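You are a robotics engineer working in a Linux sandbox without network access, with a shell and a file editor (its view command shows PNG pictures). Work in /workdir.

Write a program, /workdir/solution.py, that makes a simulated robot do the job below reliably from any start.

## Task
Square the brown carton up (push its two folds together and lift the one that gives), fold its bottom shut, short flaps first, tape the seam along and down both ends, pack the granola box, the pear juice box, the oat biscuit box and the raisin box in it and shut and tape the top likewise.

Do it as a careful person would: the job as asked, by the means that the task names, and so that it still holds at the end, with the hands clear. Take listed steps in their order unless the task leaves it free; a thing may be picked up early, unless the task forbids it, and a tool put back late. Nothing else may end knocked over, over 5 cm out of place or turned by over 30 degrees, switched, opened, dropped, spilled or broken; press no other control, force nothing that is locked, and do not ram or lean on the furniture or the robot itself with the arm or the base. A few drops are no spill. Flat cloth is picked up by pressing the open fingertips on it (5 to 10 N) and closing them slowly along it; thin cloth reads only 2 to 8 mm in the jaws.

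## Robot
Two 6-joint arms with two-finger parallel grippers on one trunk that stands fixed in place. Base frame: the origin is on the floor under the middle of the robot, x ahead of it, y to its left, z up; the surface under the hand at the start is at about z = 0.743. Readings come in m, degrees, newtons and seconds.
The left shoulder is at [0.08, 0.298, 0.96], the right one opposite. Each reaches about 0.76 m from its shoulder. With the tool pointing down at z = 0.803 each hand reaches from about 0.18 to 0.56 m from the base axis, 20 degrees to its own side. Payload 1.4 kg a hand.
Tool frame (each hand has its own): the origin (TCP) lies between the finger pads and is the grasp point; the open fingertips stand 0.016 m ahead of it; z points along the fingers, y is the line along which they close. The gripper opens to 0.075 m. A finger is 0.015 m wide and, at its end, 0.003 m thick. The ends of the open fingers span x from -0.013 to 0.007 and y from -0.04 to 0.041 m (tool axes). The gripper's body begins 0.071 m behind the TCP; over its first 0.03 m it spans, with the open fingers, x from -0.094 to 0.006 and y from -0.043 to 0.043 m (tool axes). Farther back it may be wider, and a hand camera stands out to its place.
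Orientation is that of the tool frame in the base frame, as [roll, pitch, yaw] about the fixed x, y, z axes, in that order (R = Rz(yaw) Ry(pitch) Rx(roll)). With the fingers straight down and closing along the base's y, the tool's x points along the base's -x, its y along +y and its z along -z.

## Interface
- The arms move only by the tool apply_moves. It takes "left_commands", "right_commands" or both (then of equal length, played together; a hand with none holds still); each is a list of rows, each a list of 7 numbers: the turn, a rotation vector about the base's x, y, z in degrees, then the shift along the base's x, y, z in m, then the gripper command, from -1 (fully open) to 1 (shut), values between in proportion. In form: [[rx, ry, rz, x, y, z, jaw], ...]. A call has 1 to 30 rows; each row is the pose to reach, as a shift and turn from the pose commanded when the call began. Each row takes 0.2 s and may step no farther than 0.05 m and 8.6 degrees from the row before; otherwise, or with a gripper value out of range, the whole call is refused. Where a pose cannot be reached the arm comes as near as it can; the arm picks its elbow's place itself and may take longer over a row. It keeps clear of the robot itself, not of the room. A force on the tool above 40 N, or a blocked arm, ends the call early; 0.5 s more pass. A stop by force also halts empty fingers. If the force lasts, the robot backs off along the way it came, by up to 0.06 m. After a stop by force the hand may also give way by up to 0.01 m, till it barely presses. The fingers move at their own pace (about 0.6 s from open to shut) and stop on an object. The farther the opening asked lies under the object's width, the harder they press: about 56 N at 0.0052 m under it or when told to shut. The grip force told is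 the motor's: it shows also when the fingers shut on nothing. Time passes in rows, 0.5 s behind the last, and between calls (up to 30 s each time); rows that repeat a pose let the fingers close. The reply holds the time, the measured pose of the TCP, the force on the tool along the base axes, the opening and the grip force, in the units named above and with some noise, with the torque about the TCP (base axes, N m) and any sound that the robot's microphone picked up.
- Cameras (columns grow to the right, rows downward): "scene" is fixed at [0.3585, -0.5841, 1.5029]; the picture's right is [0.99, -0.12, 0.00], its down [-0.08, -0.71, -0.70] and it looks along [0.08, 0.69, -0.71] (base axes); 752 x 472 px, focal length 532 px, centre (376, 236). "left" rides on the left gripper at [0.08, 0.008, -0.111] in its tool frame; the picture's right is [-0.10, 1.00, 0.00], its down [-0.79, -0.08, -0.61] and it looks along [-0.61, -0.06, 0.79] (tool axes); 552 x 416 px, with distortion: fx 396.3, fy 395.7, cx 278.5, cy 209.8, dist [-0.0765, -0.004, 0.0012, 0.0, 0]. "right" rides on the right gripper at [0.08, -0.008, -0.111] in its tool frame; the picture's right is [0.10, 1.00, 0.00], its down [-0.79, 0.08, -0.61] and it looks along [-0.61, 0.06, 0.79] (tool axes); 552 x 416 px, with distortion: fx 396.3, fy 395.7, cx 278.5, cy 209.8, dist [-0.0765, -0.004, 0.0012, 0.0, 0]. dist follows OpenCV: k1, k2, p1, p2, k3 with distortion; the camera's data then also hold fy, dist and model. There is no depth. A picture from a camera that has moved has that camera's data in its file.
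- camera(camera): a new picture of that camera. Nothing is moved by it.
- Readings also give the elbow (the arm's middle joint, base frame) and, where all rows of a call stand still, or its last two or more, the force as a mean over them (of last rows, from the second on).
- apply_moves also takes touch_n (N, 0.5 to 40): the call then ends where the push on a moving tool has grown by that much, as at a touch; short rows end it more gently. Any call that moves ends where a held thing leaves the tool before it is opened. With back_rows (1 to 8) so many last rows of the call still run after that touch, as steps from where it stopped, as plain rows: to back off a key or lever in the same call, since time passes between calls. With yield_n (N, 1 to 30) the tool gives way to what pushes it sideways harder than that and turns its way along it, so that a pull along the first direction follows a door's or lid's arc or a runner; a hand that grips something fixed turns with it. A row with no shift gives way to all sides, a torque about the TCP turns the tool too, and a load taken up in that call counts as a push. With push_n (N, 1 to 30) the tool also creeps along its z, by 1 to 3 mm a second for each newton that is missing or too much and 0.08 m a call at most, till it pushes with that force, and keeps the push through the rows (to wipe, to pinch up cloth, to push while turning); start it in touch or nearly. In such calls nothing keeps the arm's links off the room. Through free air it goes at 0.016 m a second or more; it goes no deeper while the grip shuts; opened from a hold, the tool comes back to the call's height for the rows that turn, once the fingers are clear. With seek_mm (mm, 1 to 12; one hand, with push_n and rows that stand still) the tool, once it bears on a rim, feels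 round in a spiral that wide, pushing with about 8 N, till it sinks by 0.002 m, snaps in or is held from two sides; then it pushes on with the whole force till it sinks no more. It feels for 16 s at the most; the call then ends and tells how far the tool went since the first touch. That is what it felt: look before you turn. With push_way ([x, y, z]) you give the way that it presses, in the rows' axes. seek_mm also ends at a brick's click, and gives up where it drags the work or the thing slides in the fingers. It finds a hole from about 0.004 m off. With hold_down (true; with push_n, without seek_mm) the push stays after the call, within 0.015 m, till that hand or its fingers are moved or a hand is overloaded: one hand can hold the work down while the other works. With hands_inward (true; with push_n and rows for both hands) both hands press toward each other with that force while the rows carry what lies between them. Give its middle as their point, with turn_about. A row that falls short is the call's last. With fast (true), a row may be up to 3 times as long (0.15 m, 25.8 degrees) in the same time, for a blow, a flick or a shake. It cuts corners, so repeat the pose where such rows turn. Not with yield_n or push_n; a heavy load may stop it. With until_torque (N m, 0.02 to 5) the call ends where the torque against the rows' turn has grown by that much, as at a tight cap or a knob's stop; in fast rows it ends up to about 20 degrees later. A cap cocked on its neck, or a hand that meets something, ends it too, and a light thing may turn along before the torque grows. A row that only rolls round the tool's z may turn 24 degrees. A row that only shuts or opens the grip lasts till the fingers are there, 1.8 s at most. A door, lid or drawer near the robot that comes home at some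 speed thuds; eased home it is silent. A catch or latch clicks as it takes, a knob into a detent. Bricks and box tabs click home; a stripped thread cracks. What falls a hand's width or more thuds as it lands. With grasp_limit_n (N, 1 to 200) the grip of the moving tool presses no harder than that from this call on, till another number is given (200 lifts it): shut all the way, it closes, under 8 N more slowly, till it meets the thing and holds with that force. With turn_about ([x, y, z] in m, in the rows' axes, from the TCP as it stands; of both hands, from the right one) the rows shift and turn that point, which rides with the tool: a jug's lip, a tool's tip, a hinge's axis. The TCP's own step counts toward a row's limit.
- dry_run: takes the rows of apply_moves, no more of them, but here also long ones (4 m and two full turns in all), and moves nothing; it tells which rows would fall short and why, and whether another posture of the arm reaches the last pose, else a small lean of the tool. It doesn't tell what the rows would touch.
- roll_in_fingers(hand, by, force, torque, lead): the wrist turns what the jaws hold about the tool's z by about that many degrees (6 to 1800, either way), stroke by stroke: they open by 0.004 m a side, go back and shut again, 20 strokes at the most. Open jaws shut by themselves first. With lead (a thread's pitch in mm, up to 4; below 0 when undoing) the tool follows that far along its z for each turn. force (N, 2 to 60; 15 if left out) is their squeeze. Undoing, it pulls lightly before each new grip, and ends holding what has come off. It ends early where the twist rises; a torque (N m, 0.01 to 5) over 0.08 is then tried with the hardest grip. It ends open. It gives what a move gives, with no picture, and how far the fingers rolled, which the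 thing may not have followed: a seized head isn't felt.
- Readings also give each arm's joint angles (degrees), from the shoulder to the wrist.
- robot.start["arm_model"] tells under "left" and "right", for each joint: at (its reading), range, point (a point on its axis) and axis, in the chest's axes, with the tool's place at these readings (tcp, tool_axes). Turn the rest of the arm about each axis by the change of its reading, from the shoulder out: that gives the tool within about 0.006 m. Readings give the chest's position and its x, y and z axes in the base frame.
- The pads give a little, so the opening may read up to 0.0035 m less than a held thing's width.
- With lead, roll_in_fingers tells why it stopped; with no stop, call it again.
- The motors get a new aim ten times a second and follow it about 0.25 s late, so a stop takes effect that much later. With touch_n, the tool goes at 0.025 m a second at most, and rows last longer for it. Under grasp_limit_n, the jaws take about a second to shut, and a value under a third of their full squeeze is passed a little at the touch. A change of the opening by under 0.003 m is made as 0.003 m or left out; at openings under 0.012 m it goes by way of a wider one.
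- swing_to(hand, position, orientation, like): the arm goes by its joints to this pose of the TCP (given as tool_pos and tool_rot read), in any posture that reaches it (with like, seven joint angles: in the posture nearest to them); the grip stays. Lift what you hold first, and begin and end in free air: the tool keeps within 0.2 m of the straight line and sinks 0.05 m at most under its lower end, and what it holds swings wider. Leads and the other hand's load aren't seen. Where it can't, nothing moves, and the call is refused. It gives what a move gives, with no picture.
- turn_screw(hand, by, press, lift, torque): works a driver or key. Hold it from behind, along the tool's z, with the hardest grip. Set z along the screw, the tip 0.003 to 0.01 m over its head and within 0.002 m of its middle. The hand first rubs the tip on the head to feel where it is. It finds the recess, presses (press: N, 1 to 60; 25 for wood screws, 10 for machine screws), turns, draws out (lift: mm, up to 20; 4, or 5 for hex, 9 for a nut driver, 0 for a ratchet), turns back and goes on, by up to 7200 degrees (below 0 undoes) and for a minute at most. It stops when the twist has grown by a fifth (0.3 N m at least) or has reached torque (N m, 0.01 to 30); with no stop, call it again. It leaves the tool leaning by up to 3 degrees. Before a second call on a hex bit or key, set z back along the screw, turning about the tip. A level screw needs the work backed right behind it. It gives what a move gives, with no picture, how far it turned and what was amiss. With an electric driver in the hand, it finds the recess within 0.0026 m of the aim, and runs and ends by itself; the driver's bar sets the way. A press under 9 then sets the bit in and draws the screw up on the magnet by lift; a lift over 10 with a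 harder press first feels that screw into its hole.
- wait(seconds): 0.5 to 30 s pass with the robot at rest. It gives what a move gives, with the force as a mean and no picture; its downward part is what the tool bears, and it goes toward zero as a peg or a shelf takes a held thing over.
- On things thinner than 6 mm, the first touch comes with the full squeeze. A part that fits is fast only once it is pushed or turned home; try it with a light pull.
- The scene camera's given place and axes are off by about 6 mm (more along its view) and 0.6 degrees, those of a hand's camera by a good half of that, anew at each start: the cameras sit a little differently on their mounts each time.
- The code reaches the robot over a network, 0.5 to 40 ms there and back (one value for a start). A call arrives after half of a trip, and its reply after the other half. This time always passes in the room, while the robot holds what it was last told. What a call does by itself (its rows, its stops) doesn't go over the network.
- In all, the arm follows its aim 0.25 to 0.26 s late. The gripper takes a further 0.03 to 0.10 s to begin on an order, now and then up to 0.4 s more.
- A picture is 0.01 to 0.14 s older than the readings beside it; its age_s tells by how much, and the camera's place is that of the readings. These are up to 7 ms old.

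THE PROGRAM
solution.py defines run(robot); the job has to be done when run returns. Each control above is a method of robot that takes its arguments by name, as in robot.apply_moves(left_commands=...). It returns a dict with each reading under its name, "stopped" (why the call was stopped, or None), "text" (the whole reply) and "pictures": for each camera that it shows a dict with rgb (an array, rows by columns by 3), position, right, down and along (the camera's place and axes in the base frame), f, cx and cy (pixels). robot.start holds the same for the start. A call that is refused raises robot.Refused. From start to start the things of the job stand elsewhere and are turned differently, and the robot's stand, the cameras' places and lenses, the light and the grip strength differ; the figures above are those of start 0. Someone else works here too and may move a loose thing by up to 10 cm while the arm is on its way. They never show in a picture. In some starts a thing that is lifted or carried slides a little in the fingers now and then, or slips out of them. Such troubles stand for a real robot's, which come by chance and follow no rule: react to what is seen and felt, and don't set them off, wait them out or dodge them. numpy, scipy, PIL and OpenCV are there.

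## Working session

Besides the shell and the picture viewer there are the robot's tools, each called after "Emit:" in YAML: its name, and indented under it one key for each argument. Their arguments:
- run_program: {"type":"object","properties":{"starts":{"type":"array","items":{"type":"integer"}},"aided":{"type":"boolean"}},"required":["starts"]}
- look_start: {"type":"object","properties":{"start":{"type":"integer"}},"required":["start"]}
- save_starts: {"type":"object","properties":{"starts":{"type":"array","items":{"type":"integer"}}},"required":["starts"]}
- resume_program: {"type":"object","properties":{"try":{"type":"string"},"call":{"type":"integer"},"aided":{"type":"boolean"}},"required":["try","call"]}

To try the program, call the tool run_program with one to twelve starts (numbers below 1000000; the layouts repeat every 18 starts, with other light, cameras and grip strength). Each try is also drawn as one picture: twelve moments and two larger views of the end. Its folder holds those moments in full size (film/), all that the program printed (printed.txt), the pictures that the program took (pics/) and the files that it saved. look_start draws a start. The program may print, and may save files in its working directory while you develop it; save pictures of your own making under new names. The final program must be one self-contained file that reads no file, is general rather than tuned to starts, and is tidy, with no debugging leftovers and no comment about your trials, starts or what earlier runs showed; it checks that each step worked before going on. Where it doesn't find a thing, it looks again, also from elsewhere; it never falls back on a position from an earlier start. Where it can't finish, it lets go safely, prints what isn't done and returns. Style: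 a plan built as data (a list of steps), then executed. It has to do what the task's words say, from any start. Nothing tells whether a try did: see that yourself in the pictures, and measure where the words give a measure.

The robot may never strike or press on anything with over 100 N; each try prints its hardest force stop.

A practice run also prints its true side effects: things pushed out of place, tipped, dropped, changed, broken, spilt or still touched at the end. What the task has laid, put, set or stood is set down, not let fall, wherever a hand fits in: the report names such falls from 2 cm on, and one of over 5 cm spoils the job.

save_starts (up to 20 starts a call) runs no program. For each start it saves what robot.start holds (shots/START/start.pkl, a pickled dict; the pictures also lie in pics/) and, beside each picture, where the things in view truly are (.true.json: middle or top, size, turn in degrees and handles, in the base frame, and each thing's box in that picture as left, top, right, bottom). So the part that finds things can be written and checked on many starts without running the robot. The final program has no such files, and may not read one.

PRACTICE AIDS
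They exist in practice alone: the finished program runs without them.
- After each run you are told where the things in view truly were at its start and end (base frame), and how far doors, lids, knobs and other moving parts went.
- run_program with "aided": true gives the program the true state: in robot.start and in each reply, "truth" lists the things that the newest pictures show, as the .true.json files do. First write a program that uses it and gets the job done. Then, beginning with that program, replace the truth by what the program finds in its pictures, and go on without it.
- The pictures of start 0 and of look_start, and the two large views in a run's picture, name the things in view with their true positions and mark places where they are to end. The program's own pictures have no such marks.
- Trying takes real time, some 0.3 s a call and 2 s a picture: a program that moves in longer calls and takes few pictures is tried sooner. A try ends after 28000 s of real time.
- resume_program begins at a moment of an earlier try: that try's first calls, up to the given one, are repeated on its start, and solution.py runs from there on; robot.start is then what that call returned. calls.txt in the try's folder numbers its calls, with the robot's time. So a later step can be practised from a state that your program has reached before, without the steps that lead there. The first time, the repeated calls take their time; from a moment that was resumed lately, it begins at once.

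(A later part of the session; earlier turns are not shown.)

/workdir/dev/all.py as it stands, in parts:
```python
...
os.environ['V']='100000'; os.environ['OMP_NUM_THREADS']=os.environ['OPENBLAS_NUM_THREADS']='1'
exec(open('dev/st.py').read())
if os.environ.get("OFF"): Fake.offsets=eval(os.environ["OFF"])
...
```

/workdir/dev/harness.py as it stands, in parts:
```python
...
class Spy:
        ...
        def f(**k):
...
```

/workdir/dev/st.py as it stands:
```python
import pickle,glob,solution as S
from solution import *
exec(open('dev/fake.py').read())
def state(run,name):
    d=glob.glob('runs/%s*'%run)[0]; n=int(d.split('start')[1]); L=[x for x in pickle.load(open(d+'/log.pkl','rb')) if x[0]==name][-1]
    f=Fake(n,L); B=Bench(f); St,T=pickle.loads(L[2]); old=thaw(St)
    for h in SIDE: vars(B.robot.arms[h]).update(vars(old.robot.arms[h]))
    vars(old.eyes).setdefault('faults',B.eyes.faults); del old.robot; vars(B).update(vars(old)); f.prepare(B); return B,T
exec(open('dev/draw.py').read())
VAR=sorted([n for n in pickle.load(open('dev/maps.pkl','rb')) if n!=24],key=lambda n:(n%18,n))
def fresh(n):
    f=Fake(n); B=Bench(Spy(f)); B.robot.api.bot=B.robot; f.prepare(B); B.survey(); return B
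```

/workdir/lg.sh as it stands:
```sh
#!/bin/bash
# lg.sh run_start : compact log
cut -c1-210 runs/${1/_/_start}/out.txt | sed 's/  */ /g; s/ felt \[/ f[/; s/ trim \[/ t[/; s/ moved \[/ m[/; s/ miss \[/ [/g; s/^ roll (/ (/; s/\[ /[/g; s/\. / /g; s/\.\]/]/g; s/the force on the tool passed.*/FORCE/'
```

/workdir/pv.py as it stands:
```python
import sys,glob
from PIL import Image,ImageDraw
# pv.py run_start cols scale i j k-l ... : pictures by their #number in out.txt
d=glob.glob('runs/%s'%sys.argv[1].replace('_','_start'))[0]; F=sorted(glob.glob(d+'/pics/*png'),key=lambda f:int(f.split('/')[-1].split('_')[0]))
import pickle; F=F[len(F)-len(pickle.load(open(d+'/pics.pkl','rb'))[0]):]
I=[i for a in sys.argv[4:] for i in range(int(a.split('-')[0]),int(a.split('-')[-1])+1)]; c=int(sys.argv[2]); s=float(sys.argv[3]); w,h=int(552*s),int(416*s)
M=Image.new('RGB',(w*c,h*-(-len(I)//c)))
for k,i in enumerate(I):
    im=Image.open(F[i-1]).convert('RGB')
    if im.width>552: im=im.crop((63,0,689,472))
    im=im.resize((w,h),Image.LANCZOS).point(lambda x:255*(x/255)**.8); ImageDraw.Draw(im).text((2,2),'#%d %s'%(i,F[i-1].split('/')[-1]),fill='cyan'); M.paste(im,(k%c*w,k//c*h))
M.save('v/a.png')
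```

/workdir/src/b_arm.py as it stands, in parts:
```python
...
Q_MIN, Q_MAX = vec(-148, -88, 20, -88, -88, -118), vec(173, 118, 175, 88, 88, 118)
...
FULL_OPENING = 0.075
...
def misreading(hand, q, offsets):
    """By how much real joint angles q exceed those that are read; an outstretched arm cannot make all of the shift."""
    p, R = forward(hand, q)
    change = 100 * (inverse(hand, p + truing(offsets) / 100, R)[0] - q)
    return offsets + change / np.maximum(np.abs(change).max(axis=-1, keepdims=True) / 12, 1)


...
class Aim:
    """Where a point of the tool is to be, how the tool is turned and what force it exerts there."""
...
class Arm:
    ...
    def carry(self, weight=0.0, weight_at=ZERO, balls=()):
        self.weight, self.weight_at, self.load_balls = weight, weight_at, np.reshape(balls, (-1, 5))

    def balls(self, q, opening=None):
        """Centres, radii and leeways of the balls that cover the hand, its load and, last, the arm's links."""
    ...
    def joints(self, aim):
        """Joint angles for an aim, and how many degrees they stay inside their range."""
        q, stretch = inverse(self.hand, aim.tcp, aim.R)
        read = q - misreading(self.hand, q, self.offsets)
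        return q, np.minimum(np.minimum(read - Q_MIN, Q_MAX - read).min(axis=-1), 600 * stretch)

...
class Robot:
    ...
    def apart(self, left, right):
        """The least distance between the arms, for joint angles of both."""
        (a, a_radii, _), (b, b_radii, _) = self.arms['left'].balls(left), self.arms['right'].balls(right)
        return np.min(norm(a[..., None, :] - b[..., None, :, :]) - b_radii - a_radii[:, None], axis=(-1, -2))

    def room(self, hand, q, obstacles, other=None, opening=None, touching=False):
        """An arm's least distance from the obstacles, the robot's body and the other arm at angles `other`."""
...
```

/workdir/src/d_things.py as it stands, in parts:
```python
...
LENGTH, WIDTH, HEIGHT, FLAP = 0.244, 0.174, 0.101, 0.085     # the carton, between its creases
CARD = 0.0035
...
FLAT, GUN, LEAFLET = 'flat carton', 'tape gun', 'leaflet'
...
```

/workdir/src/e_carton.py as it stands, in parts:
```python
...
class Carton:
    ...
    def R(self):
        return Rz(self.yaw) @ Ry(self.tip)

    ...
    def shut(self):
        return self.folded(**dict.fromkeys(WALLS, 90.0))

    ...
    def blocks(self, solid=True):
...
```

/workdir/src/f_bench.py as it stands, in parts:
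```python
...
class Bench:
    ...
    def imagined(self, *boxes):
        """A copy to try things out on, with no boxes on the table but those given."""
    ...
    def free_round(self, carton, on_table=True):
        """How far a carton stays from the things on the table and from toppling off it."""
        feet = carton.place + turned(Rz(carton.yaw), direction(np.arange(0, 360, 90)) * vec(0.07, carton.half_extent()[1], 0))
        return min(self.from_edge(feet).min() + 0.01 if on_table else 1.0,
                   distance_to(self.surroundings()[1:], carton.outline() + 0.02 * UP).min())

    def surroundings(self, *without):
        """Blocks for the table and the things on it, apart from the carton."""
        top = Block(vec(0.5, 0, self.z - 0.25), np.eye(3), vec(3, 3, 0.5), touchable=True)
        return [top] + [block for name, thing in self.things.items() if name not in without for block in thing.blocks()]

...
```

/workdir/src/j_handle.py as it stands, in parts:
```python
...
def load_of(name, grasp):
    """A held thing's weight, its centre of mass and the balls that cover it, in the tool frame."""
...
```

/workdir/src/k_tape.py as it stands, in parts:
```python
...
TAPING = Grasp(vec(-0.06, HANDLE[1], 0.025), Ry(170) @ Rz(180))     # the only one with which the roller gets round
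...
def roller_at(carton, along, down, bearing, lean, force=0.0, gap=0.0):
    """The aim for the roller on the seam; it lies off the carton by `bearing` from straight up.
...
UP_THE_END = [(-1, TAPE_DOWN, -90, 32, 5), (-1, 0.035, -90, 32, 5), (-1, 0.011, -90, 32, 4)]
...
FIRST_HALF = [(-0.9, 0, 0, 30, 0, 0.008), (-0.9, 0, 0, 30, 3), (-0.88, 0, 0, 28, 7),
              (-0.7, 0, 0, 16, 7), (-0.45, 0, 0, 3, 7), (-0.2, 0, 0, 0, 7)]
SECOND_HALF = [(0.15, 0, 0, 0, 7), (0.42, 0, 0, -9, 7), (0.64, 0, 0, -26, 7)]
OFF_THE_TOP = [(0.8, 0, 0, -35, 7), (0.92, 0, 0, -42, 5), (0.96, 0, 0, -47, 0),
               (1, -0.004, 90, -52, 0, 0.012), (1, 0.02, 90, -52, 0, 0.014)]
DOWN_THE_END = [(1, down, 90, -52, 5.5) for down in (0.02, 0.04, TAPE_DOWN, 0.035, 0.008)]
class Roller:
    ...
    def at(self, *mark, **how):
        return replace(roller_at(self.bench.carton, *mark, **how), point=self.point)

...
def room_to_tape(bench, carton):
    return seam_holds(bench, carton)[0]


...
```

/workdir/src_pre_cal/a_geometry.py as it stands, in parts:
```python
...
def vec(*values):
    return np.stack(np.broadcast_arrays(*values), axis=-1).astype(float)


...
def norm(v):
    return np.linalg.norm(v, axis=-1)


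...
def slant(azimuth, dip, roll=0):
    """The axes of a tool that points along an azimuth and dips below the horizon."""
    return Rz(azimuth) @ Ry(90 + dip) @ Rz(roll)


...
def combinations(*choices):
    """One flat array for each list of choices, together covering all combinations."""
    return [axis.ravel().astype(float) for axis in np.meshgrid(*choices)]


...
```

```bash
cd /workdir && cat > /tmp/t3.py <<'EOF'
exec(open('dev/st.py').read())
MK=UP_THE_END[::2] + FIRST_HALF[1::2]+SECOND_HALF[::2] + OFF_THE_TOP[2:4] + DOWN_THE_END[2:3]
def why(B,c):
    r=B.imagined().robot; a=r.arms['right']; a.carry(*load_of(GUN,TAPING)); a.opening=0; o=[]
    for m in MK:
        q,s=a.joints(roller_at(c,*m)); rd=q-misreading('right',q,a.offsets); j=np.minimum(rd-Q_MIN,Q_MAX-rd)
        o.append((float(s),int(j.argmin())+1 if abs(j.min()-s)<.01 else 0,float(r.room('right',q,B.surroundings(GUN),touching=True))))
    i=np.argmin([x[0] for x in o]); k=np.argmin([x[2] for x in o])
    return '%3.0f(J%d m%d) %3.0f(m%d) all%3.0f f%3.0f'%(o[i][0],o[i][1],i,o[k][2]*1000,k,1000*room_to_tape(B,c),1000*B.free_round(c))
for run,mk in (('101_start7','longs'),('101_start11','longs2')):
    B,T=state(run,mk); B=B.imagined(); c=B.carton; print(run,c.place,c.yaw,why(B,c))
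    for yaw,x in ((36,.43),(46,.40),(46,.43),(46,.46),(56,.43),(56,.46)):
        print(yaw,x,' | '.join(why(B,replace(c,place=vec(x,y,B.z),yaw=yaw)) for y in (-.03,.01,.05,.09)))
EOF
python3 /tmp/t3.py; ./lg.sh 101_11 | sed -n '/mark longs2/,/mark rec4/p' | cut -c1-170 | grep -v -E "locate|spot|lag"
```

```text
101_start7 [0.42  0.001 0.733] 63.07044879028009  -5(J3 m1)  13(m8) all -9 f 13
36 0.43  35(J0 m8)  48(m8) all -1 f -5 |  14(J0 m8)  35(m8) all -0 f 18 |  -8(J0 m8)  21(m8) all-15 f 41 | -30(J0 m8)  19(m8) all-59 f 64
46 0.4  28(J5 m0)  25(m8) all -0 f-28 |  33(J5 m0)  24(m8) all -1 f -5 |  26(J0 m8)  13(m8) all -3 f 18 |   4(J0 m8)  -1(m8) all -2 f 41
46 0.43  29(J5 m0)  46(m8) all -2 f -4 |  33(J5 m0)  41(m8) all -3 f 19 |  26(J0 m8)  27(m8) all -1 f 42 |   4(J0 m8)  11(m8) all -1 f 65
46 0.46  29(J5 m0)  62(m8) all -2 f 21 |  33(J0 m1)  53(m8) all -1 f 44 |  24(J0 m8)  42(m8) all -1 f 67 |   3(J0 m8)  23(m8) all -1 f 90
56 0.43  16(J0 m1)  28(m8) all 17 f -0 |  18(J0 m1)  29(m8) all -1 f 23 |  18(J0 m1)  29(m8) all -1 f 46 |  15(J0 m1)  24(m8) all -1 f 69
56 0.46 -18(J3 m1)  53(m8) all-37 f 24 |  -8(J3 m1)  51(m8) all-16 f 47 | -10(J3 m1)  46(m8) all-20 f 70 | -18(J3 m1)  37(m8) all-37 f 93
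101_start11 [0.41  0.051 0.748] 66.45547999214098   9(J0 m1)   1(m8) all  1 f 32
36 0.43  35(J5 m7) -39(m0) all-39 f 72 |  30(J0 m8) -14(m0) all-14 f 76 |   7(J0 m8)  10(m0) all -0 f 52 | -16(J0 m8)  20(m8) all-32 f 29
46 0.4  30(J5 m0) -23(m0) all-23 f 70 |  35(J5 m0)   2(m0) all -0 f 47 |  38(J5 m7)  12(m8) all -1 f 23 |  19(J0 m8)   4(m8) all -4 f -0
46 0.43  30(J5 m0) -41(m0) all-41 f 81 |  35(J5 m0) -17(m0) all-17 f 71 |  40(J5 m0)   8(m0) all -2 f 47 |  19(J0 m8)  14(m8) all -2 f 24
46 0.46  30(J5 m0) -59(m0) all-59 f 61 |  35(J5 m0) -35(m0) all-35 f 88 |  39(J5 m0)  -5(m0) all -5 f 72 |  18(J0 m8)  25(m8) all -1 f 48
56 0.43  24(J5 m0) -37(m0) all-37 f 69 |  28(J5 m0) -10(m0) all-10 f 70 |  30(J0 m1)  24(m0) all -3 f 46 |  28(J0 m1)  21(m8) all -1 f 23
56 0.46  12(J0 m1) -50(m0) all-50 f 49 |  14(J0 m1) -15(m0) all-15 f 76 |  13(J0 m1)   9(m0) all -3 f 71 |  11(J0 m1)  34(m0) all -0 f 47
== mark longs2 1455.1 cpu 234
 > choose_station (0.41 0.05 66) -> (0.41 0.05 66) spare 0.001 
 > pick_up tape gun (0.19 -0.58 351) off -0.060 dip 80
 see#364 t=1502 [0.404 0.051] yaw 66 skew 0 n90 f90 l90 r90 sup 0.62/59 | err [-2 1 -0] -0 wall 89.9 bt=90 ft=88 lt=90 rt=90
 sight 0.83 0.0 -0.008
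 (-1, 0.059, -90, 32, 5) [3 -1 6] f[0 0 0] t[0 0 0] m[0 -2 0] 0 gun [-10 2 -5] ft=88 rip, snap, rip
 (-1, 0.035, -90, 32, 5) [0 -1 -5] f[0 0 0] t[-2 0 -4] m[0 -2 0] 0 gun [-8 3 -6] ft=88 rip
 (-1, 0.011, -90, 32, 4) [-1 -1 -3] f[0 -1 0] t[-2 0 -1] m[0 -2 0] 0 gun [-8 3 -7] ft=88 
 (-0.9, 0, 0, 30, 0, 0.008) [0 0 2] f[0 -1 0] t[-1 0 1] m[0 -2 0] 0 gun [-8 5 -5] ft=88 rip
 (-0.9, 0, 0, 30, 3) [0 -6 -3] f[0 -1 0] t[-1 0 0] m[0 -2 0] 0 gun [-9 6 -3] ft=88 
 (-0.88, 0, 0, 28, 7) [1 -9 -6] f[0 -1 0] t[-1 4 0] m[0 -2 0] 0 gun [-10 6 -1] ft=89 
 (-0.7, 0, 0, 16, 7) [0 1 -3] f[0 -1 -3] t[-2 9 0] m[0 -2 0] 0 gun [-10 5 -1] ft=89 rip
 (-0.45, 0, 0, 3, 7) [0 4 -1] f[0 -1 -5] t[-1 8 0] m[0 -2 0] 0 gun [-9 5 -1] ft=89 rip
 (-0.2, 0, 0, 0, 7) [0 -1 0] f[0 -1 -6] t[-1 6 0] m[0 -2 0] 0 gun [-8 5 -2] ft=89 rip
 (0.15, 0, 0, 0, 7) [0 1 1] f[0 0 -6] t[-1 6 0] m[0 0 0] 0 gun [-9 4 -2] ft=89 rip
 (0.42, 0, 0, -9, 7) [1 9 1] f[0 0 -5] t[-1 6 0] m[0 0 0] 0 gun [-9 4 -3] ft=89 rip
 (0.64, 0, 0, -26, 7) [0 4 1] f[0 0 -5] t[-2 1 0] m[0 0 0] 0 gun [-8 4 -3] ft=89 rip
 !! 1539.4 apply_moves ["right hand out of reach, approached as far as the arm can: row 11 (row 11: the arm would meet the robot's body; short by 0.009 m and 2.0 degrees)
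 !! 1540.9 apply_moves ["right hand out of reach, approached as far as the arm can: row 1 (row 1: the arm would meet the robot's body; short by 0.022 m and 2.0 degrees)"]
 !! 1542.4 apply_moves ["right hand out of reach, approached as far as the arm can: row 1 (row 1: the arm would meet the robot's body; short by 0.023 m and 2.0 degrees)"]
 !! 1543.8 apply_moves ["right hand out of reach, approached as far as the arm can: row 1 (row 1: the arm would meet the robot's body; short by 0.027 m and 3.0 degrees)"]
 !! 1545.3 apply_moves ["right hand out of reach, approached as far as the arm can: row 1 (row 1: the arm would meet the robot's body; short by 0.03 m and 4.0 degrees)"]
 !! 1546.8 apply_moves ["right hand out of reach, approached as far as the arm can: row 1 (row 1: the arm would meet the robot's body; short by 0.036 m and 5.0 degrees)"]
 !! 1548.4 swing_to ['heard: snap']
tape the top: the arms have stopped: a pose is out of reach
== mark fail3 1548.4 cpu 246
 > put_down (0.19 -0.59 351)
 see#391 t=1592 [0.409 0.053] yaw 66 skew 0 n86 f88 l88 r89 sup 0.59/113 | err [3 3 -0] -0 wall 89.8 bt=90 ft=89 lt=90 rt=90
== mark rec3 1592.0 cpu 248
 > choose_station (0.41 0.05 66) -> (0.41 0.01 61) spare 0.006 
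 > choose_station (0.41 0.05 66) -> (0.41 0.01 61) spare 0.006 
 > plan_shift (0.41 0.05 66) -> (0.41 0.01 61)
 see#394 t=1638 [0.402 0.015] yaw 59 skew 0 n86 f88 l87 r90 sup 0.58/109 | err [4 2 -0] 0 wall 89.8 bt=90 ft=89 lt=90 rt=90
 > plan_shift (0.40 0.02 59) -> (0.41 0.01 61)
 see#397 t=1654 [0.411 0.014] yaw 61 skew -0 n86 f93 l87 r87 sup 0.58/117 | err [4 2 -0] -0 wall 89.8 bt=90 ft=89 lt=90 rt=90
 > pick_up tape gun (0.19 -0.59 351) off -0.060 dip 80
 !! 1690.5 apply_moves ['stopped in row 10 (left hand): FORCE
tape the top: the arms have stopped: stopped in row 10 (left hand): FORCE
== mark fail4 1692.0 cpu 318
 > put_down (0.21 -0.60 351)
 see#404 t=1729 [0.411 0.014] yaw 61 skew -0 n86 f93 l86 r85 sup 0.55/115 | err [4 3 -0] 0 wall 89.8 bt=90 ft=89 lt=90 rt=90
== mark rec4 1728.9 cpu 320
```

View /workdir/v/a.png

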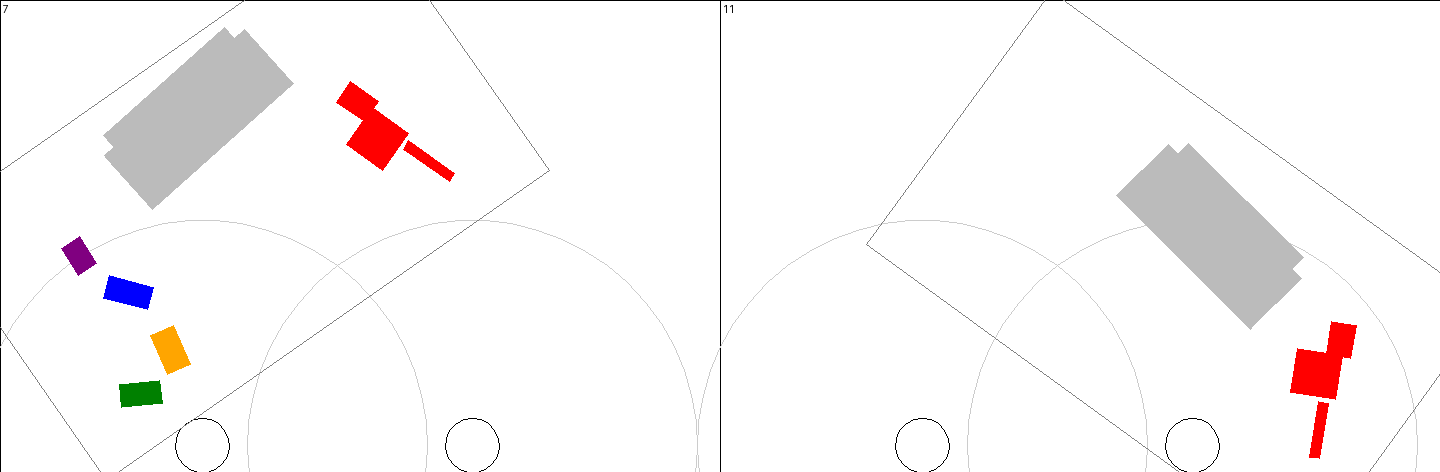

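```bash
cd /workdir && cat > /tmp/t4.py <<'EOF'
exec(open('dev/st.py').read())
M1=UP_THE_END[::2] + FIRST_HALF[1::2]; M2=SECOND_HALF[::2] + OFF_THE_TOP[2:4] + DOWN_THE_END[2:3]
def hold(B,c,spot,posture,changes,opening,marks):
    r=B.imagined().robot; a=r.arms['right']; a.carry(*load_of(GUN,TAPING)); a.opening=0; l=r.arms['left']; l.opening=opening
    P=vec(*changes)+posture
    aims=Aim(c.at(*spot,HEIGHT/2+CARD),c.R@slant(*P.T)); q,s=l.joints(aims)
    room=r.room('left',q,B.surroundings(GUN)+c.shut().blocks(),touching=True)
    QR=[a.joints(roller_at(c,*m))[0] for m in marks]
    ap=np.array([r.apart(q,qr) for qr in QR])-0.01
    sp=np.minimum(np.minimum(room,ap.min(0)),s*.002); i=sp.argmax(); m=ap[:,i].argmin()
    (A,ra,_),(Bb,rb,_)=l.balls(q[i]),a.balls(QR[m]); D=norm(A[:,None]-Bb)-ra[:,None]-rb; u,v=np.unravel_index(D.argmin(),D.shape)
    return '%3.0f %s s%.0f r%.0f a%.0f(m%d %d,%d)'%(sp[i]*1000,P[i].astype(int),s[i],room[i]*1000,ap[m,i]*1000,m,u-len(A),v-len(Bb))
for run,mk,L in (('101_start7','longs',((.43,-.15,46),(.46,-.03,46),(.46,.01,46),(.46,.05,46))),('101_start11','longs2',((.43,.05,56),(.43,.09,56),(.411,.014,61)))):
    B,T=state(run,mk); B=B.imagined()
    for x,y,yaw in L:
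        c=replace(B.carton,place=vec(x,y,B.z),yaw=yaw); print(run,x,y,yaw)
        print('    both',hold(B,c,(0,.075),(-90,55,0),combinations((0,-15,15,30),(0,10,-7),(0,)),FULL_OPENING,M1))
        print('    edge',hold(B,c,(0.07,0.05),(-150,25,-70),combinations(range(-15,61,15),(0,10,20,-7),(0,35,70)),0.,M2))
        for spot in ((.07,.05),(.07,.0),(.07,-.05),(.07,.09)):
            print('    ',spot,hold(B,c,spot,(-150,25,-70),combinations(range(-60,91,15),(0,10,20,30,45,-7),range(-70,180,35)),0.,M2))
EOF
python3 /tmp/t4.py; python3 pv.py 101_11 3 0.8 364 366 397
```

```text
101_start7 0.43 -0.15 46
    both  31 [-90  65   0] s29 r31 a37(m4 -9,-10)
    edge  17 [-135   18  -35] s32 r17 a18(m3 -4,-11)
     (0.07, 0.05)  17 [-135   18  -35] s32 r17 a18(m3 -4,-11)
     (0.07, 0.0)  11 [-150   18 -140] s19 r11 a12(m4 -3,-11)
     (0.07, -0.05)   0 [-135   18 -105] s24 r11 a0(m3 -3,-11)
     (0.07, 0.09)  19 [-150   18    0] s20 r19 a19(m4 -15,-13)
101_start7 0.46 -0.03 46
    both  31 [-75  65   0] s45 r31 a35(m4 -9,-10)
    edge -14 [-120   35    0] s47 r26 a-14(m3 -4,-17)
     (0.07, 0.05) -14 [-120   35    0] s47 r26 a-14(m3 -4,-17)
     (0.07, 0.0) -20 [-150   18 -140] s-7 r8 a-20(m4 -3,-10)
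     (0.07, -0.05) -44 [-105   18  -35] s54 r-39 a-44(m3 -3,-17)
     (0.07, 0.09)  -8 [-120   45  -35] s53 r26 a-8(m3 -4,-11)
101_start7 0.46 0.01 46
    both  31 [-90  65   0] s47 r31 a38(m4 -9,-10)
    edge -28 [-120   25  -35] s33 r19 a-28(m3 -3,-17)
     (0.07, 0.05) -28 [-120   25  -35] s33 r19 a-28(m3 -3,-17)
     (0.07, 0.0) -31 [-150   18 -140] s-11 r4 a-31(m4 -3,-13)
     (0.07, -0.05) -51 [-150   25 -140] s-25 r-2 a-50(m3 -3,-13)
     (0.07, 0.09) -24 [-120   35  -35] s40 r23 a-24(m3 -3,-9)
101_start7 0.46 0.05 46
    both  31 [-90  65   0] s48 r31 a40(m4 -9,-10)
    edge -51 [-120   18    0] s24 r19 a-51(m3 -3,-9)
     (0.07, 0.05) -45 [-150   18 -140] s-15 r11 a-45(m4 -2,-10)
     (0.07, 0.0) -49 [-150   18 -140] s-21 r3 a-49(m4 -3,-13)
     (0.07, -0.05) -56 [-135   25 -105] s13 r13 a-56(m3 -3,-10)
     (0.07, 0.09) -40 [-120   18  -35] s21 r16 a-40(m3 -3,-9)
101_start11 0.43 0.05 56
    both  31 [-90  65   0] s54 r31 a36(m4 -9,-10)
    edge -14 [-120   35    0] s40 r26 a-14(m1 -13,-13)
     (0.07, 0.05) -14 [-120   35    0] s40 r26 a-14(m1 -13,-13)
     (0.07, 0.0) -24 [-105   45    0] s53 r28 a-24(m3 -1,-22)
     (0.07, -0.05) -30 [-105   35   35] s51 r23 a-30(m3 -1,-11)
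     (0.07, 0.09)  -9 [-120   35  -35] s37 r23 a-9(m4 -14,-13)
101_start11 0.43 0.09 56
    both  31 [-90  65   0] s49 r31 a37(m4 -9,-10)
    edge -39 [-135   18    0] s17 r19 a-39(m3 -1,-11)
     (0.07, 0.05) -37 [-120   35 -140] s38 r10 a-37(m3 -1,-11)
     (0.07, 0.0) -42 [-135   18   35] s20 r15 a-42(m3 -1,-11)
     (0.07, -0.05) -43 [-120   55  -35] s58 r29 a-43(m2 -2,-11)
     (0.07, 0.09) -34 [-135   18    0] s17 r19 a-34(m3 -1,-11)
101_start11 0.411 0.014 61
    both  31 [-90  65   0] s57 r31 a38(m4 -9,-24)
    edge   7 [-165   18  -70] s18 r17 a7(m3 -1,-11)
     (0.07, 0.05)  13 [-165   18 -140] s19 r13 a15(m3 -1,-11)
     (0.07, 0.0)  11 [-165   25 -140] s24 r15 a11(m4 -1,-11)
     (0.07, -0.05)   6 [-165   18 -140] s7 r13 a6(m4 -1,-11)
     (0.07, 0.09)  14 [-180   25 -140] s7 r15 a14(m4 -1,-11)
```

```bash
cd /workdir; ls; wc -l src/*
```

```text
crop.py
dev
ed.py
lay.py
lg.sh
mk.py
mont.py
old
out.sh
pics
pv.py
runs
sc.py
shots
show.sh
solution.py
src
src_pre_cal
start0
sum.py
v
   118 src/a_geometry.py
   397 src/b_arm.py
   199 src/c_view.py
   276 src/d_things.py
   114 src/e_carton.py
   147 src/f_bench.py
   108 src/g_shift.py
   172 src/h_square.py
   206 src/i_fold.py
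   131 src/j_handle.py
   232 src/k_tape.py
   122 src/l_boxes.py
    72 src/m_station.py
   137 src/n_pack.py
    99 src/y_plan.py
  2530 total
```

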